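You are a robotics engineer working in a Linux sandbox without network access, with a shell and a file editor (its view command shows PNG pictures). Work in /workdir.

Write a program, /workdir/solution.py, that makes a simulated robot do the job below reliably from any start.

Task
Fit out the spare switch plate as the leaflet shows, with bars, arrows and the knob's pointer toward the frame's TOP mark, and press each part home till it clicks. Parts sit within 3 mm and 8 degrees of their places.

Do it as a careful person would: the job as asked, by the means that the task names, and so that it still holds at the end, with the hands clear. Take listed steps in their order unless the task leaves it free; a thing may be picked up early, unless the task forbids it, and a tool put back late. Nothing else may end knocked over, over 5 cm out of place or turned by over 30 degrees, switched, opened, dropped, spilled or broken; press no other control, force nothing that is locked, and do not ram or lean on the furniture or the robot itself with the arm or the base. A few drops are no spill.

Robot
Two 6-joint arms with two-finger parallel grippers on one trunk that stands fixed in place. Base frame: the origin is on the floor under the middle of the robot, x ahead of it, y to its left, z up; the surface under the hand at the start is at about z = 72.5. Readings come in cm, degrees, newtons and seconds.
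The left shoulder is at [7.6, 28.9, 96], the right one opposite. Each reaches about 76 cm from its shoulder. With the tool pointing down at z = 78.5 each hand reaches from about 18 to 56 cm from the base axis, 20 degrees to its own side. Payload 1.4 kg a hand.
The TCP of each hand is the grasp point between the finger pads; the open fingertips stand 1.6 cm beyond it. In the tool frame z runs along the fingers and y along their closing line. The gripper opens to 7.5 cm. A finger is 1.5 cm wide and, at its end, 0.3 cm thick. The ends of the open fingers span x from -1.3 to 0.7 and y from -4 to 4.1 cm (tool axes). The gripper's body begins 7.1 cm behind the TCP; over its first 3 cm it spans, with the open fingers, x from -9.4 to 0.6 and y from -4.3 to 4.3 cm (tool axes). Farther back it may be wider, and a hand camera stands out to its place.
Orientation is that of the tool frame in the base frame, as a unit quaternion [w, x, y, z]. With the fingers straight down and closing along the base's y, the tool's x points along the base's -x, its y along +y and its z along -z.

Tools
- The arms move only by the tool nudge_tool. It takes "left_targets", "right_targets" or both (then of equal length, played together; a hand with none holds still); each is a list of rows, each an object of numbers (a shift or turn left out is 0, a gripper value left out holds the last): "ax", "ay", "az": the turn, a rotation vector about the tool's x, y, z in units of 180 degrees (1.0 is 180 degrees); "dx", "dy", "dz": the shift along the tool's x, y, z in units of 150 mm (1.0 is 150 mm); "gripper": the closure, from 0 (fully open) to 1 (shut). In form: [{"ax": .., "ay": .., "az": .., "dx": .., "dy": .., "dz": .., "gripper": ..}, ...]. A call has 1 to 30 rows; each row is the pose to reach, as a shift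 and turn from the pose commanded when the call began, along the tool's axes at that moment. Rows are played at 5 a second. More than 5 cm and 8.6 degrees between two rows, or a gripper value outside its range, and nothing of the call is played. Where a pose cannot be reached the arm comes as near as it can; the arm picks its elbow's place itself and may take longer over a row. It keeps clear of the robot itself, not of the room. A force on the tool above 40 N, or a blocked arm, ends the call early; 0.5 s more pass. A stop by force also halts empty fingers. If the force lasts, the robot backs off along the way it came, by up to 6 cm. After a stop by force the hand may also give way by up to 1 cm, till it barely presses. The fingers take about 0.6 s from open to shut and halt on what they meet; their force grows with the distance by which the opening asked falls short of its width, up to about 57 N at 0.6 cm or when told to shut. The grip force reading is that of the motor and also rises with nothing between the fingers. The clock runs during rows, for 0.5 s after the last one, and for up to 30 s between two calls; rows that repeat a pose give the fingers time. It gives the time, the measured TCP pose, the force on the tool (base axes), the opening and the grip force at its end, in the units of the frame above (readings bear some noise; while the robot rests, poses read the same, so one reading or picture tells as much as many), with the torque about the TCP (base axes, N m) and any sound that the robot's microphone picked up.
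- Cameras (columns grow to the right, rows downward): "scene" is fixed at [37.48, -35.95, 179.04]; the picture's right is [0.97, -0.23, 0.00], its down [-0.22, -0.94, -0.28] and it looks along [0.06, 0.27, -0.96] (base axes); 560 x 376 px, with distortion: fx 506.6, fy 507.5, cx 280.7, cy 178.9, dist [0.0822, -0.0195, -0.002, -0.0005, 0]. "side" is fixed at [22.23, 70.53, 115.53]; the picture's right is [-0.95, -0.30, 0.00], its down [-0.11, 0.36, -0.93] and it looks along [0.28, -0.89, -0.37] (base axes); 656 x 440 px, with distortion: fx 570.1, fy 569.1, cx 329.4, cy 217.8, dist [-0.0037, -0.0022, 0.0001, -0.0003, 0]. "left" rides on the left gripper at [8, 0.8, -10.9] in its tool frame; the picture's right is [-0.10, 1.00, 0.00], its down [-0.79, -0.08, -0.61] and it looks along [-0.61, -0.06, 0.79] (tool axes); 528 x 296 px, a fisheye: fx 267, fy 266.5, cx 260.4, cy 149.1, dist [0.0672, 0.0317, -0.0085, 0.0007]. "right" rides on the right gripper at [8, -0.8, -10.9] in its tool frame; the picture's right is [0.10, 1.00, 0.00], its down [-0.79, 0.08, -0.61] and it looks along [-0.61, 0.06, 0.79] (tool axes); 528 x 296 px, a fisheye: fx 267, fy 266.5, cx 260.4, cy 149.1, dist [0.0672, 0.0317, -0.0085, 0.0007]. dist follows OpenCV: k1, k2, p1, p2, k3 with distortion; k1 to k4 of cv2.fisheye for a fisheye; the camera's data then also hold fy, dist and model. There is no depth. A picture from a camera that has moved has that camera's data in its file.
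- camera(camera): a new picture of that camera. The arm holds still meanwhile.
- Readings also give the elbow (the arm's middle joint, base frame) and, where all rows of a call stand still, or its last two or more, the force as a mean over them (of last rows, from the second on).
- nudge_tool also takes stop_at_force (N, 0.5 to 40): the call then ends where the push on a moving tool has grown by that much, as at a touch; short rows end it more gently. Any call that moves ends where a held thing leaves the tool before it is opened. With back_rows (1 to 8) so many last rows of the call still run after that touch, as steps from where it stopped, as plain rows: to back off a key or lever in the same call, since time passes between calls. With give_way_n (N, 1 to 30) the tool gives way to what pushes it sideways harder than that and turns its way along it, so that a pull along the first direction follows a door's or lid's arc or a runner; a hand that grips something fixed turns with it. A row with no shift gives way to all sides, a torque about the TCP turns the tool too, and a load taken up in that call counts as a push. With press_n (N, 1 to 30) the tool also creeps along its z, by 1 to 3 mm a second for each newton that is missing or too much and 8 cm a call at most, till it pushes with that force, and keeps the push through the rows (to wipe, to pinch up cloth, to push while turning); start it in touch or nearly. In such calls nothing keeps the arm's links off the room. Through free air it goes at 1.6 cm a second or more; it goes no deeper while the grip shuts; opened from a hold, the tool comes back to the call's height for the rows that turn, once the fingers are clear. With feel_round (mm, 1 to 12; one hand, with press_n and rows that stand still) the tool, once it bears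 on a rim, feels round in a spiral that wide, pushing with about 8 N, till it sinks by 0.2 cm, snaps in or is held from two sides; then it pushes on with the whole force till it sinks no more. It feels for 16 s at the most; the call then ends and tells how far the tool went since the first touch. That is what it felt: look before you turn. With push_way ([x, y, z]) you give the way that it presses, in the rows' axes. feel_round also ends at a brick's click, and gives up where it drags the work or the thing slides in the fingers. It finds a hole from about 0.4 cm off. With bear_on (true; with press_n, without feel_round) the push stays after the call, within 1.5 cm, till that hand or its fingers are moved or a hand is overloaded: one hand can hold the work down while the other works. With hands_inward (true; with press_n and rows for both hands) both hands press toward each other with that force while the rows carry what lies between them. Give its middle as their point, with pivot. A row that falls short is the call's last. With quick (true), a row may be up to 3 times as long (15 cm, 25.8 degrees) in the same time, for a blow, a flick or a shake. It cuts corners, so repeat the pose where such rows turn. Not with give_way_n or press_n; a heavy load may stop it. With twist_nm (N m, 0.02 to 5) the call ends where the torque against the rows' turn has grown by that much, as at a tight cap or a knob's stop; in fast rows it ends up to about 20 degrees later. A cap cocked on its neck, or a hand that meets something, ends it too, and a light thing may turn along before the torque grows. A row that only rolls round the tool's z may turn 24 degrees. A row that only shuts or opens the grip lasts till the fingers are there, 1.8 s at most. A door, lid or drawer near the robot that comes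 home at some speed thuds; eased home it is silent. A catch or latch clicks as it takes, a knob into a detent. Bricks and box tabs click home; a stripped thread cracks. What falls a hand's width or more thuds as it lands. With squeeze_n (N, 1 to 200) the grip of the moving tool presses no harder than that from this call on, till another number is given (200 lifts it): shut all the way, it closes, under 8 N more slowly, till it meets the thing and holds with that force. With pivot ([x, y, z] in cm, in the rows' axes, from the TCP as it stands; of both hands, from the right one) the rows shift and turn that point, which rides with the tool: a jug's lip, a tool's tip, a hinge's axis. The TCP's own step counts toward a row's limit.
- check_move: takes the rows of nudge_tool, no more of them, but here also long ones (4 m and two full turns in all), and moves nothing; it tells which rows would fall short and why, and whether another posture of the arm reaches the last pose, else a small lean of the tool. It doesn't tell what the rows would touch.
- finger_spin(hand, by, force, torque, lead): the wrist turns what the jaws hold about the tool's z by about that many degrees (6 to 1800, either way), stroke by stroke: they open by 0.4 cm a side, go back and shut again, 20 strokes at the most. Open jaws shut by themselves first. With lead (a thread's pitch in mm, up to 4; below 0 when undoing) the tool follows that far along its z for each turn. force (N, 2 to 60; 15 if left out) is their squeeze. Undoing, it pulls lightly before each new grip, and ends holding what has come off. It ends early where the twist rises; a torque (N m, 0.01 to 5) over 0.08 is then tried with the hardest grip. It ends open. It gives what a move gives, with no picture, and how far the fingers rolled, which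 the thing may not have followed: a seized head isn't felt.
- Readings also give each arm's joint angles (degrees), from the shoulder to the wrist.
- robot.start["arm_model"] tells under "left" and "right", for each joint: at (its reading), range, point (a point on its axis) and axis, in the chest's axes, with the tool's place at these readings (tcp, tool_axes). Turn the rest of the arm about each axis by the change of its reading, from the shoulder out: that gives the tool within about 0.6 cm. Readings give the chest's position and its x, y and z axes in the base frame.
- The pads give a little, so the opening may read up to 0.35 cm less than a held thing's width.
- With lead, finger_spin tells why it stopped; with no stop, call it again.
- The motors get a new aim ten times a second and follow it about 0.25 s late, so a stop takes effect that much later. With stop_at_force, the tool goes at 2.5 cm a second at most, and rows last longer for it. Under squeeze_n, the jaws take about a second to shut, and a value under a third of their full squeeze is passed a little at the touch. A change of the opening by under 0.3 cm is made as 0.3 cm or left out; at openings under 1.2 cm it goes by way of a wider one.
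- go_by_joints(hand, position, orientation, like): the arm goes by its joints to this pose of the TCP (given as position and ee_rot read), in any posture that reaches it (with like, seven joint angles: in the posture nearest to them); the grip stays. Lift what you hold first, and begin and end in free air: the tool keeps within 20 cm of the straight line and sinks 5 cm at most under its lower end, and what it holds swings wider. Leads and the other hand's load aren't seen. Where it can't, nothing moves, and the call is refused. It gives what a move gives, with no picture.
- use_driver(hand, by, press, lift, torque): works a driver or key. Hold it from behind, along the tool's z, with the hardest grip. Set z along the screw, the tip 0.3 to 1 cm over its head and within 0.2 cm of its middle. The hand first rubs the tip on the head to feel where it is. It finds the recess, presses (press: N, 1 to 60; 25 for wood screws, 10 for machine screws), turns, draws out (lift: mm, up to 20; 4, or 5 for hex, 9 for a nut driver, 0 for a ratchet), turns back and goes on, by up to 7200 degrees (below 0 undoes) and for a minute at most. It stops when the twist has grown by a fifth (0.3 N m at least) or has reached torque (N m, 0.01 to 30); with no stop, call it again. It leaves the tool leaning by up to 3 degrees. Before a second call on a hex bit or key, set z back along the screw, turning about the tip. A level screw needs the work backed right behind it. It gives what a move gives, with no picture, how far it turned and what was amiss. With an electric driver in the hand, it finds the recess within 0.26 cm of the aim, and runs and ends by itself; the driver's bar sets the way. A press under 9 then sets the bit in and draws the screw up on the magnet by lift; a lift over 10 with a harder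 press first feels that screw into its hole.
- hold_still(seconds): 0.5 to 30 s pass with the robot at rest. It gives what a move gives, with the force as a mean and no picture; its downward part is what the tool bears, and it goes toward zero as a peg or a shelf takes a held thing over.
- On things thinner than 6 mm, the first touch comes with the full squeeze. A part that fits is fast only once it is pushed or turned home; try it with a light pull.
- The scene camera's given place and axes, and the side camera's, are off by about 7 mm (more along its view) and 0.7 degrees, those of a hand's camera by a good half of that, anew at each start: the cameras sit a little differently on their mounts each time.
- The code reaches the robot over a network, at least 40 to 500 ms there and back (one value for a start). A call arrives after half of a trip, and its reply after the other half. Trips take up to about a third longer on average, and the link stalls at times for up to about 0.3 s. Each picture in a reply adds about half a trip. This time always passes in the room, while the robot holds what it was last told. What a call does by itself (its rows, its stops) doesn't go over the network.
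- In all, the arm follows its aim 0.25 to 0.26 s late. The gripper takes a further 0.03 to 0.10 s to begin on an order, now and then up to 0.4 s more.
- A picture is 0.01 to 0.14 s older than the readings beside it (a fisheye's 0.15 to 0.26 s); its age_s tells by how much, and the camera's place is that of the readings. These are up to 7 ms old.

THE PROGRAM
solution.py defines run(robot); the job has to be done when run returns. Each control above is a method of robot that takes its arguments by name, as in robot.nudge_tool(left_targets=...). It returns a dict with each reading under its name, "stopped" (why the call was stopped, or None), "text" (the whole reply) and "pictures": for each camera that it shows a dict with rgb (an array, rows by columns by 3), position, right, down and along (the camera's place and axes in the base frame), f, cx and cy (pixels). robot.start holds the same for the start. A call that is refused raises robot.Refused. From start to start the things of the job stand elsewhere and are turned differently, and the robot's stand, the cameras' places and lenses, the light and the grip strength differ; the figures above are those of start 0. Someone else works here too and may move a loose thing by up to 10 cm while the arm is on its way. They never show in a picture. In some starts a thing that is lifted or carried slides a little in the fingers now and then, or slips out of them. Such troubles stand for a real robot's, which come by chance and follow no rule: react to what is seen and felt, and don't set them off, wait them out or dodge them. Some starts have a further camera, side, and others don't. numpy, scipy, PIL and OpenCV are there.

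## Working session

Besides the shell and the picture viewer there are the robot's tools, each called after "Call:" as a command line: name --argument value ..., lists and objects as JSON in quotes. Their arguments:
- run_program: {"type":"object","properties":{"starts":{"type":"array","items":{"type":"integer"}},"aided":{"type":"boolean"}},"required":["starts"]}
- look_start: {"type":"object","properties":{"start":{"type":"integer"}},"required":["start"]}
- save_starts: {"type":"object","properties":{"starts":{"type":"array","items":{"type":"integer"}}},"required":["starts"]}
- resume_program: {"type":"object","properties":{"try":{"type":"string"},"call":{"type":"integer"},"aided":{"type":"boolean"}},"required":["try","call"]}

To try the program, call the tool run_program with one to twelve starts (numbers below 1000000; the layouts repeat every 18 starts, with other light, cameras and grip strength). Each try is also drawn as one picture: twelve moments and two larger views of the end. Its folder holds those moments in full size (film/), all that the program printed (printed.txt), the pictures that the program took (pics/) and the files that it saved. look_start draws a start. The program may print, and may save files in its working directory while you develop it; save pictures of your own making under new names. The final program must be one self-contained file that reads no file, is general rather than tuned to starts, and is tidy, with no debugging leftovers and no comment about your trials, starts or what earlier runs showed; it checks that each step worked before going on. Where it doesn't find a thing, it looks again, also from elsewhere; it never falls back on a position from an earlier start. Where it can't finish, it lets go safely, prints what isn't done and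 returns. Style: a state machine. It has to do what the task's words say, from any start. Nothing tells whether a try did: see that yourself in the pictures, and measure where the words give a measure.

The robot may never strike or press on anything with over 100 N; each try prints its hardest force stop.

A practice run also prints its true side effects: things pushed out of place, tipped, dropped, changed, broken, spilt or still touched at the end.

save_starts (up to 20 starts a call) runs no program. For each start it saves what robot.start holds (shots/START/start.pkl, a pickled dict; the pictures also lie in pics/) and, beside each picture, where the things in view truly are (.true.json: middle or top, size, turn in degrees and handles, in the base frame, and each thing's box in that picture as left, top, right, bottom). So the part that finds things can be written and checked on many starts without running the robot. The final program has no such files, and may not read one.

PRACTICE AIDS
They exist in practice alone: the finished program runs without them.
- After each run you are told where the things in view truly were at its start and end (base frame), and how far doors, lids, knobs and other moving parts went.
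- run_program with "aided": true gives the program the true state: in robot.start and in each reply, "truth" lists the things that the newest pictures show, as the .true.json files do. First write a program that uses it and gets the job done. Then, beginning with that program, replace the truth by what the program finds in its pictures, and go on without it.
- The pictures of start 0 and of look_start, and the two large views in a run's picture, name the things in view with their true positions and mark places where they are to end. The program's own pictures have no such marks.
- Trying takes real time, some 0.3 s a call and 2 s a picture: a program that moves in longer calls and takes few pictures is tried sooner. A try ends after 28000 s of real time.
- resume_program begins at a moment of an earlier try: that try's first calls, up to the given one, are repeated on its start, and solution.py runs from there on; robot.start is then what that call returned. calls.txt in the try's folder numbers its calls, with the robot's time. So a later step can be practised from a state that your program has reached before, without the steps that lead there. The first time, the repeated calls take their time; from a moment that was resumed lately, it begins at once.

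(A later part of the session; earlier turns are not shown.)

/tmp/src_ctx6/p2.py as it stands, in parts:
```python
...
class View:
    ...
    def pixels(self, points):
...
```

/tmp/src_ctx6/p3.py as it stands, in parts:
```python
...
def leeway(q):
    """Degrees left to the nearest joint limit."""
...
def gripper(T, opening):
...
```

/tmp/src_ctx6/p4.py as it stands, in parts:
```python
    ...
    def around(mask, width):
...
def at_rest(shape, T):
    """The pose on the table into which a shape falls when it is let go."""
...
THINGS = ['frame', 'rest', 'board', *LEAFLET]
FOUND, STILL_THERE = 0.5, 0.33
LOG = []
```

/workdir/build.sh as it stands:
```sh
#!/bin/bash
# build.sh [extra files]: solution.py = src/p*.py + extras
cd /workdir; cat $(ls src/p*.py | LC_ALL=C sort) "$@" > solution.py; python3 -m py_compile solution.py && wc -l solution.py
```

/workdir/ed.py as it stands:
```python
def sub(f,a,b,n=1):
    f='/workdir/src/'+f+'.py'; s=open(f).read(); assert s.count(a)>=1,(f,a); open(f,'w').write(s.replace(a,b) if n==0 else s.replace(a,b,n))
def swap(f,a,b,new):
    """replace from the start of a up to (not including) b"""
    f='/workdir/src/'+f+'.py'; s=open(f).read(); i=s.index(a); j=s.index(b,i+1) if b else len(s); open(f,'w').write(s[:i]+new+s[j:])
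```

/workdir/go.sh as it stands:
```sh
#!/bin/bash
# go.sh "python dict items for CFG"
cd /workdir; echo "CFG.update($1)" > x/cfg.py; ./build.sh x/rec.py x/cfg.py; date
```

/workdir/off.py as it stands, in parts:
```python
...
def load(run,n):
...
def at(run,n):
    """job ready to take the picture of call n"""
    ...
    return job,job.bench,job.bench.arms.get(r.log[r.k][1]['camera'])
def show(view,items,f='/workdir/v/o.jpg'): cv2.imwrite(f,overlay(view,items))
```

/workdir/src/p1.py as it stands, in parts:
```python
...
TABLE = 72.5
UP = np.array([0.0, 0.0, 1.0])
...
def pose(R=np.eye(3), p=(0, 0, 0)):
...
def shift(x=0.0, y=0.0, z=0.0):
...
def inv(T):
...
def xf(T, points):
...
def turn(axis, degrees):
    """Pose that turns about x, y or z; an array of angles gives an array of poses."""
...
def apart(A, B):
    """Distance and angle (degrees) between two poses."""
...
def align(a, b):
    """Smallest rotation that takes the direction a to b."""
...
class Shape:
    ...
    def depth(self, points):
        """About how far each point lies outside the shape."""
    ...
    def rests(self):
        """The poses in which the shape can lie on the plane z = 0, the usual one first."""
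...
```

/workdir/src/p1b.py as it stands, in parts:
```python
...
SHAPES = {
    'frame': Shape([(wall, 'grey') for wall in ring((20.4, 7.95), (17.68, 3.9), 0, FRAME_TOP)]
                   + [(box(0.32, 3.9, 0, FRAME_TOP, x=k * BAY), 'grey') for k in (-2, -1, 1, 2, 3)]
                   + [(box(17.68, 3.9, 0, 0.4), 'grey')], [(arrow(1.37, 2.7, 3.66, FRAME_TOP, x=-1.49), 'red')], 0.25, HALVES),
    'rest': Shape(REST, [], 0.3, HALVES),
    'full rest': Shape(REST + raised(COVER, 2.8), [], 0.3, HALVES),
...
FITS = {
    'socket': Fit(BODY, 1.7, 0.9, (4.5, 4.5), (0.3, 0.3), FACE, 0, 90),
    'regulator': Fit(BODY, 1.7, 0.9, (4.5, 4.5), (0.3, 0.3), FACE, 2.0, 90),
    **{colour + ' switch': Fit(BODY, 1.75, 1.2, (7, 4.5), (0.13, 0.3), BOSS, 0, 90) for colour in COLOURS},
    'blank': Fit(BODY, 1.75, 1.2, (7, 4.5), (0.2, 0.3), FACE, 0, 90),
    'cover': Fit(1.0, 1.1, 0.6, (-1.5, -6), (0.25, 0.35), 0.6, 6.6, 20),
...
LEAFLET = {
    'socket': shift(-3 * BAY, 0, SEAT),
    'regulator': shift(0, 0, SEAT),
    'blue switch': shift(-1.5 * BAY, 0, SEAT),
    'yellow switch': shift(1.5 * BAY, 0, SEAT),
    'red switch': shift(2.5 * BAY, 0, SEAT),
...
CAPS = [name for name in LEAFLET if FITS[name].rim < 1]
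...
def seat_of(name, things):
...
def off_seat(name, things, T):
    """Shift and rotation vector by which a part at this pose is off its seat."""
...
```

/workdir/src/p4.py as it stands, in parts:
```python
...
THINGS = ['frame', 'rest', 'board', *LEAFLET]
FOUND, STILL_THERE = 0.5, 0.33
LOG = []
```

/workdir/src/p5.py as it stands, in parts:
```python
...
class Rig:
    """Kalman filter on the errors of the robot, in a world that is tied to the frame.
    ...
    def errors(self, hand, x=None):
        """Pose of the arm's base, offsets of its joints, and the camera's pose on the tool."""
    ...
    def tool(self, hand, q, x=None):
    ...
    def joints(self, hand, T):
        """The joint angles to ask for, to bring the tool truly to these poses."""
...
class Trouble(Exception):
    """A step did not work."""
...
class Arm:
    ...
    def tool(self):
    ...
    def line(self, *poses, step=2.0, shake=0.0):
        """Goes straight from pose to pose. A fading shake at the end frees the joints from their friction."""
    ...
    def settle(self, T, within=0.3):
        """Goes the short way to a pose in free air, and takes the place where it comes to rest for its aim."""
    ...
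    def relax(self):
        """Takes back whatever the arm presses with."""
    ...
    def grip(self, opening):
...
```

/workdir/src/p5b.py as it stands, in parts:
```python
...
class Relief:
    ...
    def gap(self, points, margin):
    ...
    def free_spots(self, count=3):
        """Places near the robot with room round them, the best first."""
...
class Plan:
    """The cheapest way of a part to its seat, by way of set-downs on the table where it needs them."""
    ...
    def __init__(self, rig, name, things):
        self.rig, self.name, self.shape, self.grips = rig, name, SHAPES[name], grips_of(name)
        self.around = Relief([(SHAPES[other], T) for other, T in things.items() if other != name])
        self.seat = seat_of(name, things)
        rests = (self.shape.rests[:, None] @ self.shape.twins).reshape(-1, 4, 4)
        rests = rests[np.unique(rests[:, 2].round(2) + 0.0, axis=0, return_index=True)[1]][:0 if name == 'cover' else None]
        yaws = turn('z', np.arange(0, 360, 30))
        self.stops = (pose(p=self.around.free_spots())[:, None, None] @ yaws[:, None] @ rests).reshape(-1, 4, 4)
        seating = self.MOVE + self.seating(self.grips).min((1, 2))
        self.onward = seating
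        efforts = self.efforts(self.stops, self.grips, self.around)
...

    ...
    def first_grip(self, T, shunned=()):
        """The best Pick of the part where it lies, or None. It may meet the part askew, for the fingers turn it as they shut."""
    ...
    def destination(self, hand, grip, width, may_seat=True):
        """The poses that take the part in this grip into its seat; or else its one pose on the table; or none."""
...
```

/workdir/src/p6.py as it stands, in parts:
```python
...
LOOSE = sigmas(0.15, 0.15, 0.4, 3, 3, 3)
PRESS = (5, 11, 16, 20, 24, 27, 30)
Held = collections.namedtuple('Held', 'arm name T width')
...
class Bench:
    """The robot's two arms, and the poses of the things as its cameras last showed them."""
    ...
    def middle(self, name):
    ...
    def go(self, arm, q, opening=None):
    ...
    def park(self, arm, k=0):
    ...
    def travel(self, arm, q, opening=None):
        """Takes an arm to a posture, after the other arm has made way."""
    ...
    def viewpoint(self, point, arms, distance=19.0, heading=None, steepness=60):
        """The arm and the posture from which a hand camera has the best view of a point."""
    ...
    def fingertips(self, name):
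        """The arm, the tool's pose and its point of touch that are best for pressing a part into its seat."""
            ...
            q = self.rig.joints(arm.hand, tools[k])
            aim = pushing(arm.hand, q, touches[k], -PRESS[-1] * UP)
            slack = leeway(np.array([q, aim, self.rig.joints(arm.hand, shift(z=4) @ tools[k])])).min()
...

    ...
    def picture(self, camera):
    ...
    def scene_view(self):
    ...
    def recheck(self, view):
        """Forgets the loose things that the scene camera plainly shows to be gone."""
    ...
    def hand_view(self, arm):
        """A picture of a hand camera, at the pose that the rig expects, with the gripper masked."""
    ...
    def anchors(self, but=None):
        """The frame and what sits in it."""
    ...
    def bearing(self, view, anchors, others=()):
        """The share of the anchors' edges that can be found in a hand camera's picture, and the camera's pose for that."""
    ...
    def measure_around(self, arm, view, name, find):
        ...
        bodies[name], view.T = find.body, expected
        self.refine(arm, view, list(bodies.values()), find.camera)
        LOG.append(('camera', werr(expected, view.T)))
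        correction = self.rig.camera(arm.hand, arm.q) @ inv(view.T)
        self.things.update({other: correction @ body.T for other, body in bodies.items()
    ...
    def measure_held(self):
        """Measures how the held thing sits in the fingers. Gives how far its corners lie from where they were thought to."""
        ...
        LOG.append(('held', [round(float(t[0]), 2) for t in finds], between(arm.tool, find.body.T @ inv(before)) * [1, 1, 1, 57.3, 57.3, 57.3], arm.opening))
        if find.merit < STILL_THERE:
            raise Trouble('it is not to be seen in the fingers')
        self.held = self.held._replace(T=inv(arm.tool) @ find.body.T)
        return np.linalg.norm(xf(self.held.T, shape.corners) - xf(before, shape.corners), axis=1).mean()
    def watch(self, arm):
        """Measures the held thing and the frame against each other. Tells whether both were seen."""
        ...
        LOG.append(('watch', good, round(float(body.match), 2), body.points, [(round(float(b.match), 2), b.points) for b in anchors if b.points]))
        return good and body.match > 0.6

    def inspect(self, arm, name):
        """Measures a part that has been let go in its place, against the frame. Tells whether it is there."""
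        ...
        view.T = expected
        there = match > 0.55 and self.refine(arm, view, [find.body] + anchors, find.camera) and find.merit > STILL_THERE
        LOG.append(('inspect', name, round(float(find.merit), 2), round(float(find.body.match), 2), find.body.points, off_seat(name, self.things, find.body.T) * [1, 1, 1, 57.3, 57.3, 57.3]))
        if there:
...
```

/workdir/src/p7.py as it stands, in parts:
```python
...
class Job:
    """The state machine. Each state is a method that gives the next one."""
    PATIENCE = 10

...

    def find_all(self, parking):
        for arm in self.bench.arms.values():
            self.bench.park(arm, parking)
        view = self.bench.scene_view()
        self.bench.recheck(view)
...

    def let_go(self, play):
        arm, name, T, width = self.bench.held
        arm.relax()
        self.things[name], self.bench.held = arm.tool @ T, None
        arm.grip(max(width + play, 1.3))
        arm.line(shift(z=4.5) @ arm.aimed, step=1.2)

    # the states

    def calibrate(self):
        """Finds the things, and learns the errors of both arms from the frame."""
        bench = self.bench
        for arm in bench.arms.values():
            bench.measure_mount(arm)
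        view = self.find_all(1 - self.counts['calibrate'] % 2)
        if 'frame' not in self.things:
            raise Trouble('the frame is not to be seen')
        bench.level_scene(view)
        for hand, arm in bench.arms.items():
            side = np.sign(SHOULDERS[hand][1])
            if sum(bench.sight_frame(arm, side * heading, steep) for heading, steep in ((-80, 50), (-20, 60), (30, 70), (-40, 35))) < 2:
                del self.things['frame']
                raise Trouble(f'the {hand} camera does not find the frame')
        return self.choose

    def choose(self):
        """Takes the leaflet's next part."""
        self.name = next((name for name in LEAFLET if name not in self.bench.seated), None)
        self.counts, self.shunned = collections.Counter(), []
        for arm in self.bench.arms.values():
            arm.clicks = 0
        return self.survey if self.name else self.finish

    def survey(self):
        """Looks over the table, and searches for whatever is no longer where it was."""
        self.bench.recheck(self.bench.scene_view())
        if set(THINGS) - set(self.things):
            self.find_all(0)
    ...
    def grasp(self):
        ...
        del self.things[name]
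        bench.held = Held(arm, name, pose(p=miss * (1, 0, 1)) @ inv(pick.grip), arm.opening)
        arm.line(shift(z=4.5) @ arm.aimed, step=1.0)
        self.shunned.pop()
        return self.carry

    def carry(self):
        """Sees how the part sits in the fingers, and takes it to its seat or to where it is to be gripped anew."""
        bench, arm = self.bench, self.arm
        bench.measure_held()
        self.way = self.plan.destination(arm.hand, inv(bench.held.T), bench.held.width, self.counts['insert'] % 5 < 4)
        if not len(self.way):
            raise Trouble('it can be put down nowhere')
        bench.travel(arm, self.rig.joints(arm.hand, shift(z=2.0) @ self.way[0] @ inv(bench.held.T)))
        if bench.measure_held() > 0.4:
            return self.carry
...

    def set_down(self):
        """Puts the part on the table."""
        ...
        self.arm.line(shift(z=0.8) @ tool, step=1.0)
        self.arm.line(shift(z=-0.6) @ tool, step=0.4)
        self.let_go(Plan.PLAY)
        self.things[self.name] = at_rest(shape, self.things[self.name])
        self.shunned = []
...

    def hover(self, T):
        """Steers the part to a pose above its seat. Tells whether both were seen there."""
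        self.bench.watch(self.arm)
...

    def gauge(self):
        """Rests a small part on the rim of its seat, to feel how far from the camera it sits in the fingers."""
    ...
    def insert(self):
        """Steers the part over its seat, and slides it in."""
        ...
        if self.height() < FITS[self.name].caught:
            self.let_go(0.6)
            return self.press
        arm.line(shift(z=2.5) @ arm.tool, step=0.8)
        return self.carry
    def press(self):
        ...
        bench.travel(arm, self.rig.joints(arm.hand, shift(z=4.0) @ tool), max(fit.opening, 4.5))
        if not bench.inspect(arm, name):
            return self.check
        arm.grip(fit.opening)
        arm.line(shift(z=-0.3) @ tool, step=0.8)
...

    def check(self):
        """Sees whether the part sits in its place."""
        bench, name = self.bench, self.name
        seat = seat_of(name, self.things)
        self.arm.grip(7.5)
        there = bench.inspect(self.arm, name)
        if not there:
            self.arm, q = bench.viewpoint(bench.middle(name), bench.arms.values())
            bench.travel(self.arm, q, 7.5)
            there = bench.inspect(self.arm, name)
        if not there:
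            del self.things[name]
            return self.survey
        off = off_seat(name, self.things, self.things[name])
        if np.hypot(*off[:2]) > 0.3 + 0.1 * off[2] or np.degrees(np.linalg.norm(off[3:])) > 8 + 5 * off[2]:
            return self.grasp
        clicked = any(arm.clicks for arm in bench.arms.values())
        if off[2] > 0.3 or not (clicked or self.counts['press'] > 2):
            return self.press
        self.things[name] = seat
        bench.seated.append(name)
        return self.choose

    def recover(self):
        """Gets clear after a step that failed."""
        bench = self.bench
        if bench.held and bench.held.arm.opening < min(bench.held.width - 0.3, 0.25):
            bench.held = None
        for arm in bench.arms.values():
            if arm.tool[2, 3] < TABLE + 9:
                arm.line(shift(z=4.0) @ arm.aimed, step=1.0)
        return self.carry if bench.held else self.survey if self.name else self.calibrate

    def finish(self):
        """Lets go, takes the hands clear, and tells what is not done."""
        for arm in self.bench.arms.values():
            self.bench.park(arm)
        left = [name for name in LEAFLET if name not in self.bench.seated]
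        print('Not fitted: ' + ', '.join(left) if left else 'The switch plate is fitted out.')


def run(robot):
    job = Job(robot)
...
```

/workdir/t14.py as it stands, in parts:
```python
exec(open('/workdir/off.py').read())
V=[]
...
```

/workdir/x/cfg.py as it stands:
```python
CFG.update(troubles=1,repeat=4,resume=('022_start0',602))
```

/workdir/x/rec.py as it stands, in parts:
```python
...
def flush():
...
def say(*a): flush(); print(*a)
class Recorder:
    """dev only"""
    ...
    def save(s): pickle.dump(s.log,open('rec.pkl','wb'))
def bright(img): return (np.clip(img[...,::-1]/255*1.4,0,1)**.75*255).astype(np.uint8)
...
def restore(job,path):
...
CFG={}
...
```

```bash
cd /workdir && cat > /tmp/e.py <<'EOF'
import sys; sys.path.insert(0,'/workdir')
from ed import *
sub('p6',"PRESS = (5, 11, 16, 20, 24, 27, 30)","PRESS = (5, 11, 16, 20, 24, 27, 30, 33)")
sub('p6',"-PRESS[-1] * UP","-30 * UP")
sub('p6',"""Gives how far its corners lie from where they were thought to.\"\"\"""","""Gives how far it has moved there, or None if it is not seen.\"\"\"""")
sub('p6',"""        if find.merit < STILL_THERE:
            raise Trouble('it is not to be seen in the fingers')
""","""        if find.merit < STILL_THERE and find.body.match < OUTLINED:
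            return None
""")
sub('p6',"return good and body.match > 0.6","return good and body.match > OUTLINED")
sub('p6',"find.camera) and find.merit > STILL_THERE\n","find.camera)\n        there &= find.merit > STILL_THERE or find.body.match > 0.6\n")
sub('p4',"FOUND, STILL_THERE = 0.5, 0.33","FOUND, STILL_THERE, OUTLINED = 0.5, 0.33, 0.45")
sub('p5b',"[:0 if name == 'cover' else None]\n","[:1 if name == 'cover' else None]\n")
sub('p5b',"        rests = rests[np.unique(rests[:, 2].round(2) + 0.0, axis=0, return_index=True)[1]]","        rests = rests[np.sort(np.unique(rests[:, 2].round(2) + 0.0, axis=0, return_index=True)[1])]")
sub('p5b',"""        self.stops = (pose(p=self.around.free_spots())[:, None, None] @ yaws[:, None] @ rests).reshape(-1, 4, 4)
""","""        stops = (pose(p=self.around.free_spots())[:, None, None] @ yaws[:, None] @ rests).reshape(-1, 4, 4)
        self.stops = stops[self.around.gap(xf(stops, self.shape.edge), 1.0) > -0.1]
""")
swap('p7',"    PATIENCE = 10","    def find_all",'''    PATIENCE = 20

    def __init__(self, robot):
        self.bench = Bench(robot)
        self.rig, self.things = self.bench.rig, self.bench.things
        self.name = self.arm = self.plan = self.way = None
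        self.counts, self.shunned = collections.Counter(), []
        self.troubles = Trouble, robot.Refused, np.linalg.LinAlgError

    def run(self, state):
        while state:
            self.counts[state.__name__] += 1
            try:
                state = state() if self.counts[state.__name__] <= self.PATIENCE else self.finish()
            except self.troubles as trouble:
                print(f'{self.name or "setting up"}: {trouble}')
                state = self.recover

''')
swap('p7',"    def let_go(","    # the states",'''    def let_go(self, play):
        arm, name, T, width = self.bench.held
        arm.relax()
        self.things[name], self.bench.held = arm.tool @ T, None
        arm.grip(max(width + play, 1.3))
        arm.line(shift(z=4.5) @ arm.aimed, step=1.2)

    def set_out(self, may_seat):
        """Takes the held part to above its seat, or else to above a place on the table."""
        arm, _, T, width = self.bench.held
        self.way = self.plan.destination(arm.hand, inv(T), width, may_seat)
        if not len(self.way):
            raise Trouble('it can be put down nowhere')
        self.bench.travel(arm, self.rig.joints(arm.hand, shift(z=2.0) @ self.way[0] @ inv(T)))

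    def hover(self, T):
        """Steers the held part to a pose above its seat. Tells whether both were seen there."""
        self.bench.watch(self.arm)
        self.arm.settle(T @ inv(self.bench.held.T))
        return self.bench.watch(self.arm)

    def height(self):
        """How high the held part stands above its seat."""
        self.bench.watch(self.arm)
        LOG.append(('seen', off_seat(self.name, self.things, self.arm.tool @ self.bench.held.T) * [1, 1, 1, 57.3, 57.3, 57.3], self.arm.reply[self.arm.hand + '_contact_force']))
        return off_seat(self.name, self.things, self.arm.tool @ self.bench.held.T)[2]

    def misplaced(self):
        """Whether the part, as last seen, is beside its seat or askew in it."""
        off = off_seat(self.name, self.things, self.things[self.name])
        tilt, yaw, height = np.degrees(np.hypot(*off[3:5])), np.degrees(abs(off[5])), max(off[2], 0)
        return np.hypot(*off[:2]) > 0.3 + 0.1 * height or tilt > 7 + 5 * height or yaw > 6 or height > FITS[self.name].caught + 0.3

''')
swap('p7',"    def hover(self, T):\n        \"\"\"Steers the part to","    def gauge",'')
swap('p7',"    def carry(self):","    def set_down",'''    def carry(self):
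        """Sees how the part sits in the fingers, and takes it to its seat or to where it is to be gripped anew."""
        self.counts['with this grip'] += 1
        self.set_out(self.bench.measure_held() is not None and self.counts['with this grip'] <= 5)
        if (self.bench.measure_held() or 0) > 0.4:
            return self.carry
        return self.set_down if len(self.way) == 1 else self.gauge if self.name in CAPS else self.insert

''')
sub('p7',"        self.shunned.pop()\n","        self.shunned.pop()\n        self.counts['with this grip'] = 0\n")
sub('p7',"""        if not bench.inspect(arm, name):
            return self.check
""","""        if not (bench.inspect(arm, name) or self.counts['check']) or self.misplaced():
            return self.check
""")
swap('p7',"    def check(self):","def run(robot)",'''    def check(self):
        """Sees whether the part has clicked and sits in its place."""
        bench, name = self.bench, self.name
        self.arm.grip(7.5)
        if not bench.inspect(self.arm, name) or self.misplaced():
            self.arm, q = bench.viewpoint(bench.middle(name), bench.arms.values(), 17.0, steepness=80)
            bench.travel(self.arm, q, 7.5)
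            if not bench.inspect(self.arm, name):
                del self.things[name]
                return self.survey
        if self.misplaced():
            return self.grasp
        clicked, presses = any(arm.clicks for arm in bench.arms.values()), self.counts['press']
        if off_seat(name, self.things, self.things[name])[2] < 0.25 + 0.05 * presses and (clicked or presses > 5):
            self.things[name] = seat_of(name, self.things)
            bench.seated.append(name)
            return self.choose
        return self.press if clicked or presses % 3 else self.grasp

    def recover(self):
        """Gets clear after a step that failed."""
        bench = self.bench
        if bench.held:
            bench.held.arm.grip(0)
            if bench.held.arm.opening < 0.2:
                bench.held = None
        for arm in bench.arms.values():
            if arm.tool[2, 3] < TABLE + 9:
                arm.line(shift(z=4.0) @ arm.aimed, step=1.0)
        if bench.held or not self.name:
            return self.carry if bench.held else self.calibrate
        at_seat = self.name in self.things and not self.misplaced()
        return self.press if at_seat else self.survey

    def finish(self):
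        """Puts down whatever is held, takes the hands clear, and tells what is not done."""
        with contextlib.suppress(*self.troubles):
            if self.bench.held:
                self.set_out(False)
                self.set_down()
        for arm in self.bench.arms.values():
            with contextlib.suppress(*self.troubles):
                arm.grip(7.5)
                self.bench.park(arm)
        left = [name for name in LEAFLET if name not in self.bench.seated]
        print('Not fitted: ' + ', '.join(left) if left else 'The switch plate is fitted out.')


''')
sub('p7',"""        self.arm.line(shift(z=-0.6) @ tool, step=0.4)
        self.let_go(Plan.PLAY)
""","""        self.arm.line(shift(z=-0.6) @ tool, step=0.4)
        self.let_go(Plan.PLAY)
""")
sub('p7',"""        self.bench.recheck(self.bench.scene_view())
        if set(THINGS)""","""        self.bench.recheck(self.bench.scene_view())
        if set(THINGS)""")
sub('p7',"""            self.let_go(0.6)
            return self.press
""","""            self.let_go(0.6)
            return self.check if arm.clicks else self.press
""")
sub('p7',"""        bench.held = Held(arm,""","""        for each in bench.arms.values():
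            each.clicks = 0
        bench.held = Held(arm,""")
sub('p7',"""        for arm in self.bench.arms.values():
            arm.clicks = 0
""","")
EOF
python3 /tmp/e.py; ./go.sh "troubles=2,repeat=6,resume=('023_start0',674)"; sed -n 100,135p src/p7.py
cat > tp.py <<'EOF'
import glob,sys,pickle,time
for f in sorted(glob.glob('/workdir/src/p*.py')): exec(compile(open(f).read(),f,'exec'))
L=pickle.load(open('layouts.pkl','rb')); rig=Rig()
L[7]['frame']=shift(48,17.7,TABLE)@turn('z',-90); L[9]['frame']=shift(48,7.7,TABLE)@turn('z',-90)
def desc(T): return '%d/%d'%(np.degrees(np.arcsin(-T[2,0])),np.degrees(np.arcsin(T[2,1])))
class R: start=pickle.load(open('shots/0/start.pkl','rb'))
def walk(n,th,verbose=False):
    out=f'{n}({th[n][0,3]:.0f},{th[n][1,3]:.0f})'; c=99
    for k in range(6):
        p=Plan(rig,n,th); g=p.first_grip(th[n])
        if g is None: out+=' NONE!'; break
        h,TT,G,w=g; sw=apart(TT,th[n]@G)[1]; c=min(c,leeway(rig.joints(h,TT))); D=p.destination(h,G,w)
        if not len(D): out+=' NODEST!'; break
        out+=f' {h[0]}{w:.1f}{"~%d"%sw if sw>1 else ""}[{desc(TT)}>{desc(D[-1]@G)}]'+(f'c{c:.0f}' if k==0 else '')
        if len(D)>1: break
        th[n]=at_rest(SHAPES[n],D[0])
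    else: out+=' LOOP!'
    return out,c,k
if __name__=='__main__':
  for i in map(int,sys.argv[1:]):
    th=dict(L[i]); line=[]; t=time.time(); b=Bench(R); b.things=th; moves=0
    for n in LEAFLET:
        out,c,k=walk(n,th); moves+=k+1
        th[n]=seat_of(n,th)
        try: b.fingertips(n)
        except Trouble: out+=' NOPRESS!'
        line+=[out] if '!' in out or '~' in out or c<8 or k>2 else []
    print(i,'frame',th['frame'][:2,3].round(0),round(time.time()-t),'s',moves,'moves',' | '.join(line),flush=True)
EOF
(python3 tp.py 0 1 2 3 4 5 6 7 8 > o1.txt 2>&1 &) ; python3 tp.py 9 10 11 12 13 14 15 16 17 > o2.txt 2>&1; sleep 5; cat o1.txt o2.txt
```

```text
1856 solution.py
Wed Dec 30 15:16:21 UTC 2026
        """Searches the table with the hand cameras."""
        bench = self.bench
        for y, x in [(y, x) for k, y in enumerate(range(-45, 46, 18)) for x in (32, 50, 68)[::(-1) ** k]]:
            arm, q = bench.viewpoint(np.array([x, y, TABLE]), bench.arms.values(), 27.0)
            bench.travel(arm, q, 7.5)
            locate(bench.hand_view(arm), THINGS, self.things, (x - 11, x + 11, y - 11, y + 11), True)
            if self.name in self.things:
                return self.look
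        raise Trouble('it is not to be found')

    def look(self):
        """Measures the part from close by."""
        arm, q = self.bench.viewpoint(self.bench.middle(self.name), self.bench.arms.values())
        self.bench.travel(arm, q, 7.5)
        if self.bench.observe(arm, self.name, True):
            return self.grasp
        return self.sweep if self.counts['survey'] % 3 == 0 else self.survey

    def grasp(self):
        """Takes the part in the grip that leads best to its seat."""
        bench, name, before = self.bench, self.name, self.things[self.name]
        self.plan = Plan(self.rig, name, self.things)
        pick = self.plan.first_grip(before, self.shunned)
        if pick is None:
            raise Trouble('no hand can take it')
        arm = self.arm = bench.arms[pick.hand]
        LOG.append(('pick', pick.hand, pick.width, self.rig.joints(pick.hand, pick.tool), xf(pick.grip, (0, 0, TIP)), pick.grip[:3, 2]))
        bench.travel(arm, self.rig.joints(pick.hand, shift(z=4.5) @ pick.tool), 7.5)
        arm.settle(arm.aimed, np.inf)
        if not bench.observe(arm, name, False):
            self.shunned.append(pick)
            return self.survey
        if not np.less(apart(before, self.things[name]), (1.0, 8)).all():
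            return self.look
        tool = self.things[name] @ inv(before) @ pick.tool
        arm.grip(pick.width + Plan.PLAY + 0.3)
0 frame [48.  8.] 19 s 21 moves cover(63,7) l2.2[7/16>7/10]c6
1 frame [53.  3.] 15 s 18 moves cover(67,-0) r2.2~2[14/-24>14/-17]c8
2 frame [53. 23.] 13 s 17 moves yellow switch(76,21) NONE! | blank(71,8) NONE! | blue rocker(70,-14) r2.1[37/0>30/0]c4 l4.4[0/0>0/0]
3 frame [53.  3.] 13 s 16 moves cover(64,7) l2.2[-7/-7>-7/-1]c6 | red rocker(65,-29) r4.4~22[-29/0>-30/0]c8
4 frame [48.  3.] 15 s 20 moves 
5 frame [48.  8.] 14 s 18 moves 
6 frame [48.  6.] 14 s 18 moves red rocker(59,-25) r4.4~11[22/0>22/0]c7
7 frame [48. 18.] 16 s 19 moves knob(71,4) NONE!
9 frame [48.  8.] 17 s 16 moves 
10 frame [48.  3.] 14 s 19 moves 
11 frame [48.  8.] 13 s 18 moves regulator(52,26) l4.4[0/0>0/0]c5 | blue switch(69,-12) r4.5~11[41/0>-37/0]c22 l4.5[22/0>22/0]
12 frame [48.  8.] 14 s 18 moves socket(61,-37) r4.5[-15/0>-15/0]c7 l4.5[0/0>0/0]
13 frame [48. 27.] 14 s 18 moves red switch(68,6) l4.5~14[50/0>34/0]c6 l4.5[47/0>-37/0]
14 frame [48.  8.] 14 s 20 moves yellow switch(61,-10) r3.6[22/-3>14/-4]c8 l4.5[40/0>-37/0] l4.5[0/0>0/0]
15 frame [48. -2.] 12 s 14 moves yellow switch(43,-22) r4.5[33/0>-52/0]c6 | cover(62,-2) r2.2[7/-16>7/-10]c5 | blue rocker(58,-39) r4.4[15/0>14/0]c7 | guard(67,-21) r4.0[29/0>22/0]c5 l0.5[0/0>0/0]
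16 frame [48.  3.] 14 s 17 moves 
17 frame [48.  8.] 17 s 21 moves 
```

Call:
resume_program --try "023_start0" --call 674

```text
start 0: the program ran to its end; ended at 1219 s after 85 calls; force stops 0; side effects: regulator knob is still touched; picture: runs/024_start0/film.png
truly, at the start (base frame, cm): socket module middle [68.8, -11.0, 74.1], turned -146.0 degrees; fan regulator middle [50.2, 25.3, 74.5], turned 58.0 degrees; blank module middle [50.5, -18.2, 73.5], turned 106.0 degrees; blue switch module middle [31.9, -9.7, 73.5], turned 118.0 degrees; blue barred rocker middle [61.3, -34.3, 74.6], turned -75.0 degrees; yellow switch module middle [59.7, -16.2, 73.5], turned -145.0 degrees; yellow barred rocker middle [58.6, -24.2, 74.6], turned -75.0 degrees; red switch module middle [37.7, -25.4, 73.5], turned -12.0 degrees; red barred rocker middle [59.9, -29.3, 74.6], turned -75.0 degrees; regulator knob middle [39.6, -0.6, 73.2], turned -130.0 degrees; socket guard middle [47.3, -36.2, 73.6], turned -168.0 degrees; plate cover middle [63.3, 7.1, 75.7], turned -81.0 degrees; cover rest middle [63.3, 7.1, 73.9], turned -81.0 degrees; cream towel middle [61.4, -58.7, 74.3], its own corners [[50.8, -63.3, 73.0], [60.0, -66.4, 73.0], [73.3, -70.0, 72.9], [52.8, -59.1, 78.2]], 32% lying open
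truly, at the end (base frame, cm): socket module middle [48.0, 14.5, 75.7], turned -90.0 degrees; fan regulator middle [48.0, 7.8, 76.2], turned -89.0 degrees; blank module middle [48.0, -0.1, 75.7], turned -90.0 degrees; blue switch module middle [48.0, 11.2, 75.9], turned -90.0 degrees; blue barred rocker middle [48.0, 11.2, 77.7], turned -90.0 degrees; yellow switch module middle [48.0, 4.4, 75.9], turned -90.0 degrees; yellow barred rocker middle [48.0, 4.4, 77.7], turned -90.0 degrees; red barred rocker middle [48.0, 2.2, 77.7], turned -90.0 degrees; regulator knob middle [47.9, 7.7, 80.8], turned -86.0 degrees; socket guard middle [48.0, 14.6, 77.7], turned -88.0 degrees; plate cover middle [48.0, 7.8, 76.9], turned -90.0 degrees; cover rest middle [63.3, 7.1, 73.9], turned -81.0 degrees; rocker board middle [59.8, -29.3, 73.5], turned -75.0 degrees; switch plate leaflet middle [86.1, -6.1, 85.8], turned -82.0 degrees
[0.82] 341
    watch True 0.72 74 [(1.0, 29), (0.89, 18), (0.99, 104), (0.71, 129), (0.83, 6), (0.19, 16), (0.95, 37)]
    bearing [0.82] 332
    watch True 0.71 78 [(1.0, 16), (0.78, 18), (1.0, 99), (0.72, 144), (0.13, 15), (1.0, 40)]
    seen [ 0.22 -0.31  0.86  0.17 -0.19 -0.12] [0.4, -0.3, 3.3]
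[734 t=1184 cpu=16] knob insert
    bearing [0.76, 0.75, 0.77, 0.78] 393
    watch True 0.86 74 [(0.86, 21), (1.0, 19), (0.96, 105), (0.72, 130), (1.0, 12), (0.68, 40), (0.86, 50)]
    settle [-0.   -0.05 -0.09]
    bearing [0.8] 373
    watch True 0.93 75 [(0.8, 25), (1.0, 20), (0.89, 103), (0.73, 130), (1.0, 6), (0.62, 39), (0.94, 49)]
    hover [-0.12  0.14  0.12  0.56  0.43 -0.05]
    in [ 0.12 -0.27  0.82 12.56 -0.21  0.16] [-0.3, 0.5, 2.0]
    in [-0.02  0.04  0.84  9.69  0.66  0.14] [-5.9, 0.7, 2.5]
    in [ 0.08  0.22  0.81 -0.44 -0.24  0.41] [4.0, -3.3, 3.0]
    bearing [0.85] 380
    watch True 0.75 75 [(1.0, 17), (0.78, 18), (1.0, 99), (0.76, 144), (1.0, 26), (0.7, 37), (0.9, 40)]
    seen [ 0.16  0.14  0.86 -0.65 -0.32  0.34] [4.0, -3.3, 3.0]
[742 t=1196 cpu=18] knob carry
    held [0.36, 0.37] [-0.01 -0.01  0.01  0.32  0.51  0.11] 2.29
    held [0.63, 0.62] [-0.01  0.02  0.01  0.14 -0.47 -0.02] 2.29
[745 t=1198 cpu=18] knob gauge
    bearing [0.79] 335
    watch True 0.88 77 [(0.87, 38), (1.0, 21), (0.83, 123), (0.69, 127), (0.65, 26), (0.86, 35)]
    settle [-0.1   0.04 -0.11]
    bearing [0.82] 341
    watch True 0.68 76 [(0.97, 32), (0.74, 19), (1.0, 105), (0.68, 130), (0.35, 17), (0.97, 38)]
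    bearing [0.82] 339
    watch True 0.69 75 [(1.0, 16), (0.89, 18), (1.0, 100), (0.76, 144), (0.06, 16), (0.93, 45)]
    seen [ 0.08 -0.32  0.83  0.77 -0.06  0.1 ] [5.0, -3.4, 3.4]
[751 t=1208 cpu=20] knob insert
    bearing [0.81] 363
    watch True 0.95 76 [(0.81, 21), (1.0, 20), (0.97, 103), (0.72, 130), (1.0, 8), (0.65, 40), (0.86, 49)]
    settle [-0.01 -0.01 -0.06]
    bearing [0.8] 369
    watch True 0.86 73 [(0.88, 26), (1.0, 19), (0.89, 103), (0.71, 130), (1.0, 6), (0.62, 39), (0.96, 46)]
    hover [-0.07  0.06  0.1   0.01  0.89  0.1 ]
    in [ 0.07 -0.41  0.8  12.42  0.31  0.12] [-0.9, -1.0, 2.5]
    in [-0.05  0.05  0.82  9.62  0.93  0.  ] [-5.2, -1.2, 5.2]
    in [ 0.07  0.07  0.74 -0.74  0.1   0.38] [-9.8, 4.0, 3.2]
    bearing [0.84] 381
    watch True 0.73 74 [(1.0, 16), (0.78, 18), (1.0, 98), (0.75, 144), (1.0, 26), (0.63, 38), (0.9, 41)]
    seen [ 0.15  0.04  0.88 -0.94 -0.33  0.38] [-9.8, 4.0, 3.2]
[759 t=1219 cpu=21] knob carry
STOPPED
```

```bash
cd /workdir; cat runs/024*/printed.txt | cut -c1-160 | grep -v -E "bearing|watch" | head -90; cat o1.txt | tail -2
```

```text
[674 t=1100 cpu=2] knob carry
    held [0.9, 0.9] [-0.05  0.01  0.02  0.27  1.14 -0.22] 2.29
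    held [0.51, 0.53] [-0.01 -0.02  0.01  0.05  0.28  0.06] 2.29
[677 t=1104 cpu=3] knob gauge
    settle [ 0.06 -0.21  0.04]
    seen [ 0.06 -0.22  0.76  0.45  0.26  0.12] [-7.9, 4.9, 2.9]
[683 t=1114 cpu=5] knob insert
    settle [-0.11  0.07 -0.12]
    hover [ 0.18  0.16  0.17  0.02 -0.56  0.1 ]
    in [ 0.13 -0.52  0.84 11.94 -0.49  0.04] [0.0, 0.2, 2.8]
    in [-0.07 -0.3   0.8   9.07  0.9  -0.05] [-5.3, 1.5, 4.0]
    in [ 0.04 -0.06  0.79 -0.64  0.15  0.18] [-9.5, 4.7, 4.6]
    seen [ 0.11 -0.07  0.92 -0.74  0.33 -0.07] [-9.5, 4.7, 4.6]
[691 t=1126 cpu=6] knob carry
    held [0.36, 0.38] [-0.02 -0.    0.01 -0.62  0.31  0.15] 2.29
    held [0.49, 0.49] [-0.01 -0.03  0.02  0.27 -0.15 -0.05] 2.29
[694 t=1128 cpu=7] knob gauge
    settle [ 0.12 -0.01  0.2 ]
    seen [ 0.18 -0.34  0.89  0.33 -0.46 -0.3 ] [-0.2, 0.8, 2.0]
[700 t=1137 cpu=8] knob insert
    settle [-0.03 -0.03  0.11]
    hover [ 0.06  0.06 -0.08  0.38 -0.22  0.09]
    in [ 0.07 -0.42  0.8  12.47 -0.31  0.07] [1.0, 0.1, 1.3]
    in [-0.12  0.13  0.88  9.67  0.81 -0.12] [-5.7, 1.0, 2.4]
    in [-0.04  0.09  0.73 -0.77  0.58  0.24] [-7.8, 3.6, 2.2]
    seen [ 0.02  0.11  0.83 -0.95  0.6   0.11] [-7.8, 3.6, 2.2]
[708 t=1149 cpu=10] knob carry
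    held [0.42, 0.4] [-0.01  0.01  0.01  0.07 -0.02  0.06] 2.29
    held [0.57, 0.56] [-0.02 -0.02  0.01  0.01 -0.32 -0.06] 2.29
[711 t=1151 cpu=10] knob gauge
    settle [-0.01  0.06 -0.16]
    seen [ 0.06 -0.33  0.83  0.22  0.19 -0.05] [0.5, -0.1, 3.0]
[717 t=1160 cpu=12] knob insert
    settle [ 0.08 -0.07  0.03]
    hover [ 0.01 -0.07  0.05  0.02  0.13  0.19]
    in [ 0.16 -0.32  0.83 12.59 -0.14  0.13] [0.7, -0.4, 2.2]
    in [ 0.09  0.16  0.87  9.8   0.81 -0.55] [-5.9, 0.9, 3.6]
    in [ 0.12  0.2   0.79  0.    0.56 -0.06] [-10.9, 5.3, 3.9]
    seen [ 0.23  0.17  0.89 -0.1   0.18 -0.07] [-10.9, 5.3, 3.9]
[725 t=1173 cpu=14] knob carry
    held [0.37, 0.35] [-0.01 -0.01  0.    0.33  0.53  0.16] 2.29
    held [0.61, 0.61] [-0.01  0.01  0.02  0.05 -0.77 -0.14] 2.29
[728 t=1175 cpu=14] knob gauge
    settle [0.02 0.08 0.16]
    seen [ 0.22 -0.31  0.86  0.17 -0.19 -0.12] [0.4, -0.3, 3.3]
[734 t=1184 cpu=16] knob insert
    settle [-0.   -0.05 -0.09]
    hover [-0.12  0.14  0.12  0.56  0.43 -0.05]
    in [ 0.12 -0.27  0.82 12.56 -0.21  0.16] [-0.3, 0.5, 2.0]
    in [-0.02  0.04  0.84  9.69  0.66  0.14] [-5.9, 0.7, 2.5]
    in [ 0.08  0.22  0.81 -0.44 -0.24  0.41] [4.0, -3.3, 3.0]
    seen [ 0.16  0.14  0.86 -0.65 -0.32  0.34] [4.0, -3.3, 3.0]
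[742 t=1196 cpu=18] knob carry
    held [0.36, 0.37] [-0.01 -0.01  0.01  0.32  0.51  0.11] 2.29
    held [0.63, 0.62] [-0.01  0.02  0.01  0.14 -0.47 -0.02] 2.29
[745 t=1198 cpu=18] knob gauge
    settle [-0.1   0.04 -0.11]
    seen [ 0.08 -0.32  0.83  0.77 -0.06  0.1 ] [5.0, -3.4, 3.4]
[751 t=1208 cpu=20] knob insert
    settle [-0.01 -0.01 -0.06]
    hover [-0.07  0.06  0.1   0.01  0.89  0.1 ]
    in [ 0.07 -0.41  0.8  12.42  0.31  0.12] [-0.9, -1.0, 2.5]
    in [-0.05  0.05  0.82  9.62  0.93  0.  ] [-5.2, -1.2, 5.2]
    in [ 0.07  0.07  0.74 -0.74  0.1   0.38] [-9.8, 4.0, 3.2]
    seen [ 0.15  0.04  0.88 -0.94 -0.33  0.38] [-9.8, 4.0, 3.2]
[759 t=1219 cpu=21] knob carry
STOPPED
7 frame [48. 18.] 16 s 19 moves knob(71,4) NONE!
8 frame [48. 18.] 15 s 19 moves blue switch(56,7) l3.6[-14/-3>-14/-4]c6 l4.5[47/0>-37/0] | yellow rocker(60,-5) r2.1[22/0>15/0]c7 l4.4[0/0>0/0]
```

```bash
cd /workdir && cat > t15.py <<'EOF'
exec(open('/workdir/off.py').read())
ims=[]
for run,n in (('024',678),('024',684),('024',695),('023',664),('022',489),('022',491),('021',443),('021',456),('022',507),('022',600)):
    try: job,b,arm=at(run,n); view=b.hand_view(arm)
    except Exception as e: print(run,n,repr(e)); continue
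    view.T=b.bearing(view,b.anchors())[1]
    u,v=view.pixels(xf(b.things['regulator'],(0,0,3.8))).round().astype(int)
    c=bright(view.image)[max(v-20,0):v+20,u-20:u+20]
    c=cv2.resize(c,(320,320),interpolation=cv2.INTER_LANCZOS4); cv2.putText(c,f'{run}/{n}',(5,20),0,.6,(0,255,255),1); ims.append(c)
while len(ims)%4: ims.append(ims[0]*0)
cv2.imwrite('/workdir/v/o.jpg',np.vstack([np.hstack(ims[i:i+4]) for i in range(0,len(ims),4)]))
EOF
python3 t15.py; ls v | head -80
```

```text
022 491 KeyError('camera')
022 507 KeyError('camera')
022 600 KeyError('camera')
a.png
b.png
m0.png
m1.png
m2.png
mo.jpg
o.jpg
o.png
ramp.png
side.png
```

View /workdir/v/o.jpg

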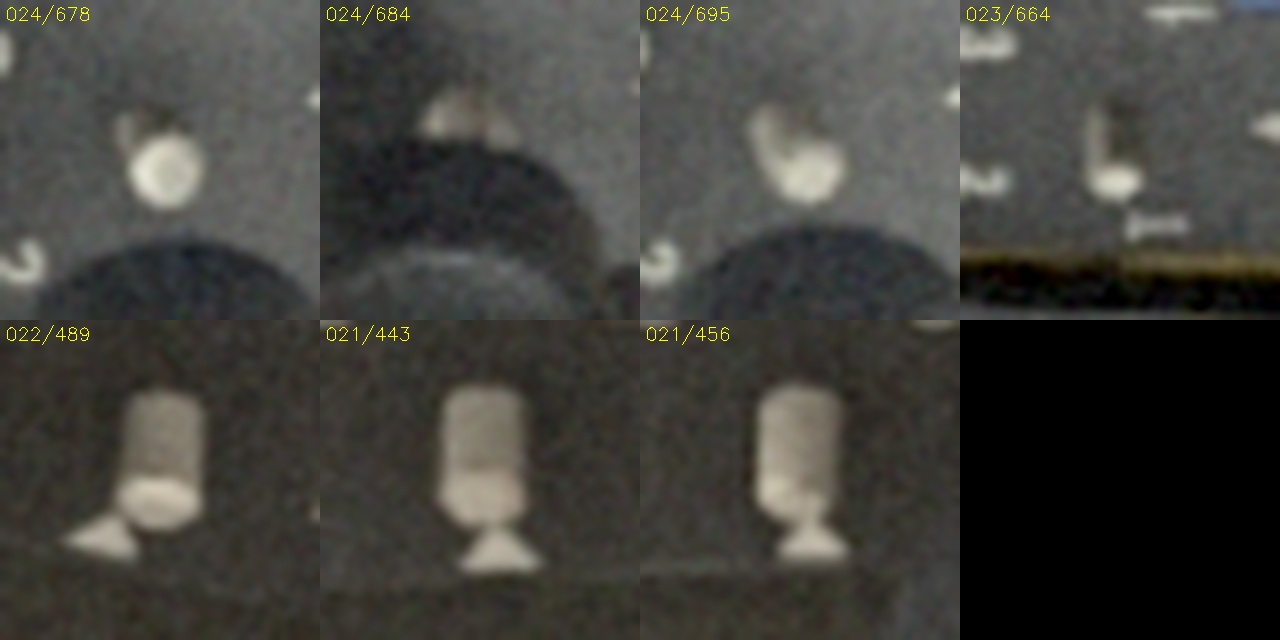

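```bash
cd /workdir && cat > x/e8.py <<'EOF'

def pair(b):
    rs=np.random.default_rng(1); best=None
    for _ in range(60000):
        ql=np.array([-20,30,80,0,0,0])+rs.uniform(-1,1,6)*[40,40,50,70,70,100]
        if leeway(ql)<10: continue
        K=b.rig.tool('left',ql)@b.held.T; p=K[:3,3]
        if not(35<p[0]<55 and 90<p[2]<105 and -10<p[1]<12) or K[2,2]>0.4: continue
        z=K[:3,2]; C=pose(align(UP,z),p-9.5*z)@turn('z',rs.uniform(0,360))@turn('x',-20)
        Tr=C@inv(b.rig.errors('right')[2]); qr=b.rig.joints('right',Tr)
        Tl=b.rig.tool('left',ql); G=np.vstack([xf(T,s.edge) for s,T in gripper(Tr,7.5)])
        if leeway(qr)<8 or G[:,2].min()<83 or G[:,0].min()<20: continue
        d=min(s.depth(xf(inv(T),G)).min() for s,T in gripper(Tl,2.4)); 
        if best is None or d>best[0]: best=(d,ql,qr,Tr,z)
    return best
def run(robot):
    robot=Recorder(robot); job=Job(robot); restore(job,'/workdir/runs/023_start0/st/674.pkl'); b=job.bench; L,R=b.arms['left'],b.arms['right']
    try:
        b.measure_held(); q0=L.aim
        d,ql,qr,Tr,z=pair(b); say(d,ql,qr)
        L.line(shift(z=8)@L.aimed); b.go(L,ql)
        b.go(R,b.rig.joints('right',pose(p=-6*z)@Tr),7.5); b.picture('right'); R.line(Tr,step=1); R.grip(7.5); b.picture('right')
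        R.line(pose(p=-1.5*z)@Tr@shift(y=3)); R.grip(7.5); b.picture('right')
        R.line(pose(p=-8*z)@Tr); b.park(R)
        job.arm=L; job.set_out(True); b.measure_held(); job.gauge(); flush()
        seat=seat_of('knob',b.things)
        for dx,dy in ((0,0),(0,0),(0,0),(0,0)):
            job.hover(seat@shift(dx,dy,1.5)); L.settle(seat@shift(dx,dy,1.5)@inv(b.held.T),.08); job.height()
            L.line(seat@shift(dx,dy,0)@inv(b.held.T),step=.3); job.height()
            L.line(seat@shift(dx,dy,0)@inv(b.held.T),shake=1.2); job.height()
            L.line(seat@shift(dx,dy,-1.5)@inv(b.held.T),shake=1.2,step=.5); h=job.height()
            LOG[:]=[l for l in LOG if l[0] not in('watch','bearing')]; say('try',robot.n)
            L.line(seat@shift(dx,dy,2.5)@inv(b.held.T),step=.8)
    finally: flush(); robot.save()
EOF
./build.sh x/rec.py x/e8.py; cat > /tmp/t.py <<'EOF'
exec(open('/workdir/off.py').read()); exec(open('/workdir/x/e8.py').read())
job,_=load('023',674); t=time.time(); print(pair(job.bench)[:3],time.time()-t)
EOF
python3 /tmp/t.py
```

```text
1889 solution.py
(np.float64(1.837936347171099), array([ -6.03,  26.72, 105.89, -37.09, -64.6 , -60.52]), array([ 28.47,  26.42, 100.14, -24.97,  65.44, -66.63])) 7.432235240936279
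```

Call:
resume_program --try "023_start0" --call 674

```text
start 0: the program crashed; ended at 1093 s after 2 calls; force stops 0; side effects: none; picture: runs/025_start0/film.png
truly, at the start (base frame, cm): socket module middle [68.8, -11.0, 74.1], turned -146.0 degrees; fan regulator middle [50.2, 25.3, 74.5], turned 58.0 degrees; blank module middle [50.5, -18.2, 73.5], turned 106.0 degrees; blue switch module middle [31.9, -9.7, 73.5], turned 118.0 degrees; blue barred rocker middle [61.3, -34.3, 74.6], turned -75.0 degrees; yellow switch module middle [59.7, -16.2, 73.5], turned -145.0 degrees; yellow barred rocker middle [58.6, -24.2, 74.6], turned -75.0 degrees; red switch module middle [37.7, -25.4, 73.5], turned -12.0 degrees; red barred rocker middle [59.9, -29.3, 74.6], turned -75.0 degrees; regulator knob middle [39.6, -0.6, 73.2], turned -130.0 degrees; socket guard middle [47.3, -36.2, 73.6], turned -168.0 degrees; plate cover middle [63.3, 7.1, 75.7], turned -81.0 degrees; cover rest middle [63.3, 7.1, 73.9], turned -81.0 degrees; cream towel middle [61.4, -58.7, 74.3], its own corners [[50.8, -63.3, 73.0], [60.0, -66.4, 73.0], [73.3, -70.0, 72.9], [52.8, -59.1, 78.2]], 32% lying open
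truly, at the end (base frame, cm): socket module middle [48.0, 14.6, 75.7], turned -90.0 degrees; fan regulator middle [48.0, 7.8, 76.2], turned -89.0 degrees; blank module middle [32.5, -6.8, 73.5], turned -61.0 degrees; blue switch module middle [48.0, 11.2, 75.9], turned -91.0 degrees; blue barred rocker middle [47.9, 11.2, 77.8], turned -90.0 degrees; yellow switch module middle [48.0, 4.4, 75.9], turned -90.0 degrees; yellow barred rocker middle [58.5, -25.2, 74.6], turned -75.0 degrees; red switch module middle [47.8, 2.2, 77.2], turned 90.0 degrees; red barred rocker middle [35.2, -11.0, 72.9], turned -150.0 degrees; regulator knob middle [39.6, -0.6, 73.2], turned -130.0 degrees; socket guard middle [36.2, -10.4, 74.1], turned -170.0 degrees; plate cover middle [63.3, 7.1, 75.7], turned -81.0 degrees
    held [-0.11, -0.1] [ 0.01 -0.    0.    0.    0.   -0.01] 0.0
2.578383985788838 [-10.31  31.29 112.81 -53.26 -56.34 -93.06] [ 24.09  32.15 112.98 -55.65  73.02 -77.37]
    ODD 676 {'left hand out of reach, approached as far as the arm can': "row 2 (row 2: the arm would meet the robot's body; short by 0.8 cm and 0.0 degrees)"}
Traceback (most recent call last):
  File "solution.py", line 1876, in run
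    L.line(shift(z=8)@L.aimed); b.go(L,ql)
    ~~~~~~^^^^^^^^^^^^^^^^^^^^
  File "solution.py", line 1009, in line
    self.play(np.vstack(legs + [legs[-1][-1] + shake * self.SHAKE] * bool(shake)))
    ~~~~~~~~~^^^^^^^^^^^^^^^^^^^^^^^^^^^^^^^^^^^^^^^^^^^^^^^^^^^^^^^^^^^^^^^^^^^^^
  File "solution.py", line 1000, in play
    raise Trouble(self.reply['stopped'] or f'the {self.hand} arm fell short')
<run_path>.Trouble: the left arm fell short
```

```bash
cd /workdir && python3 - <<'EOF'
s=open('x/e8.py').read()
s=s.replace("""restore(job,'/workdir/runs/023_start0/st/674.pkl'); b=job.bench; L,R=b.arms['left'],b.arms['right']
    try:
        b.measure_held(); q0=L.aim
""","""b=job.bench; L,R=b.arms['left'],b.arms['right']
    for n in list(LEAFLET):
        if n not in('regulator','knob'): del LEAFLET[n]
    CFG['until']=('knob','gauge')
    try:
        try: job.run(job.calibrate)
        except Stop: pass
        CFG.clear(); assert job.arm is L; q0=L.aim
""")
open('x/e8.py','w').write(s)
EOF
./build.sh x/rec.py x/e8.py
```

```text
1894 solution.py
```

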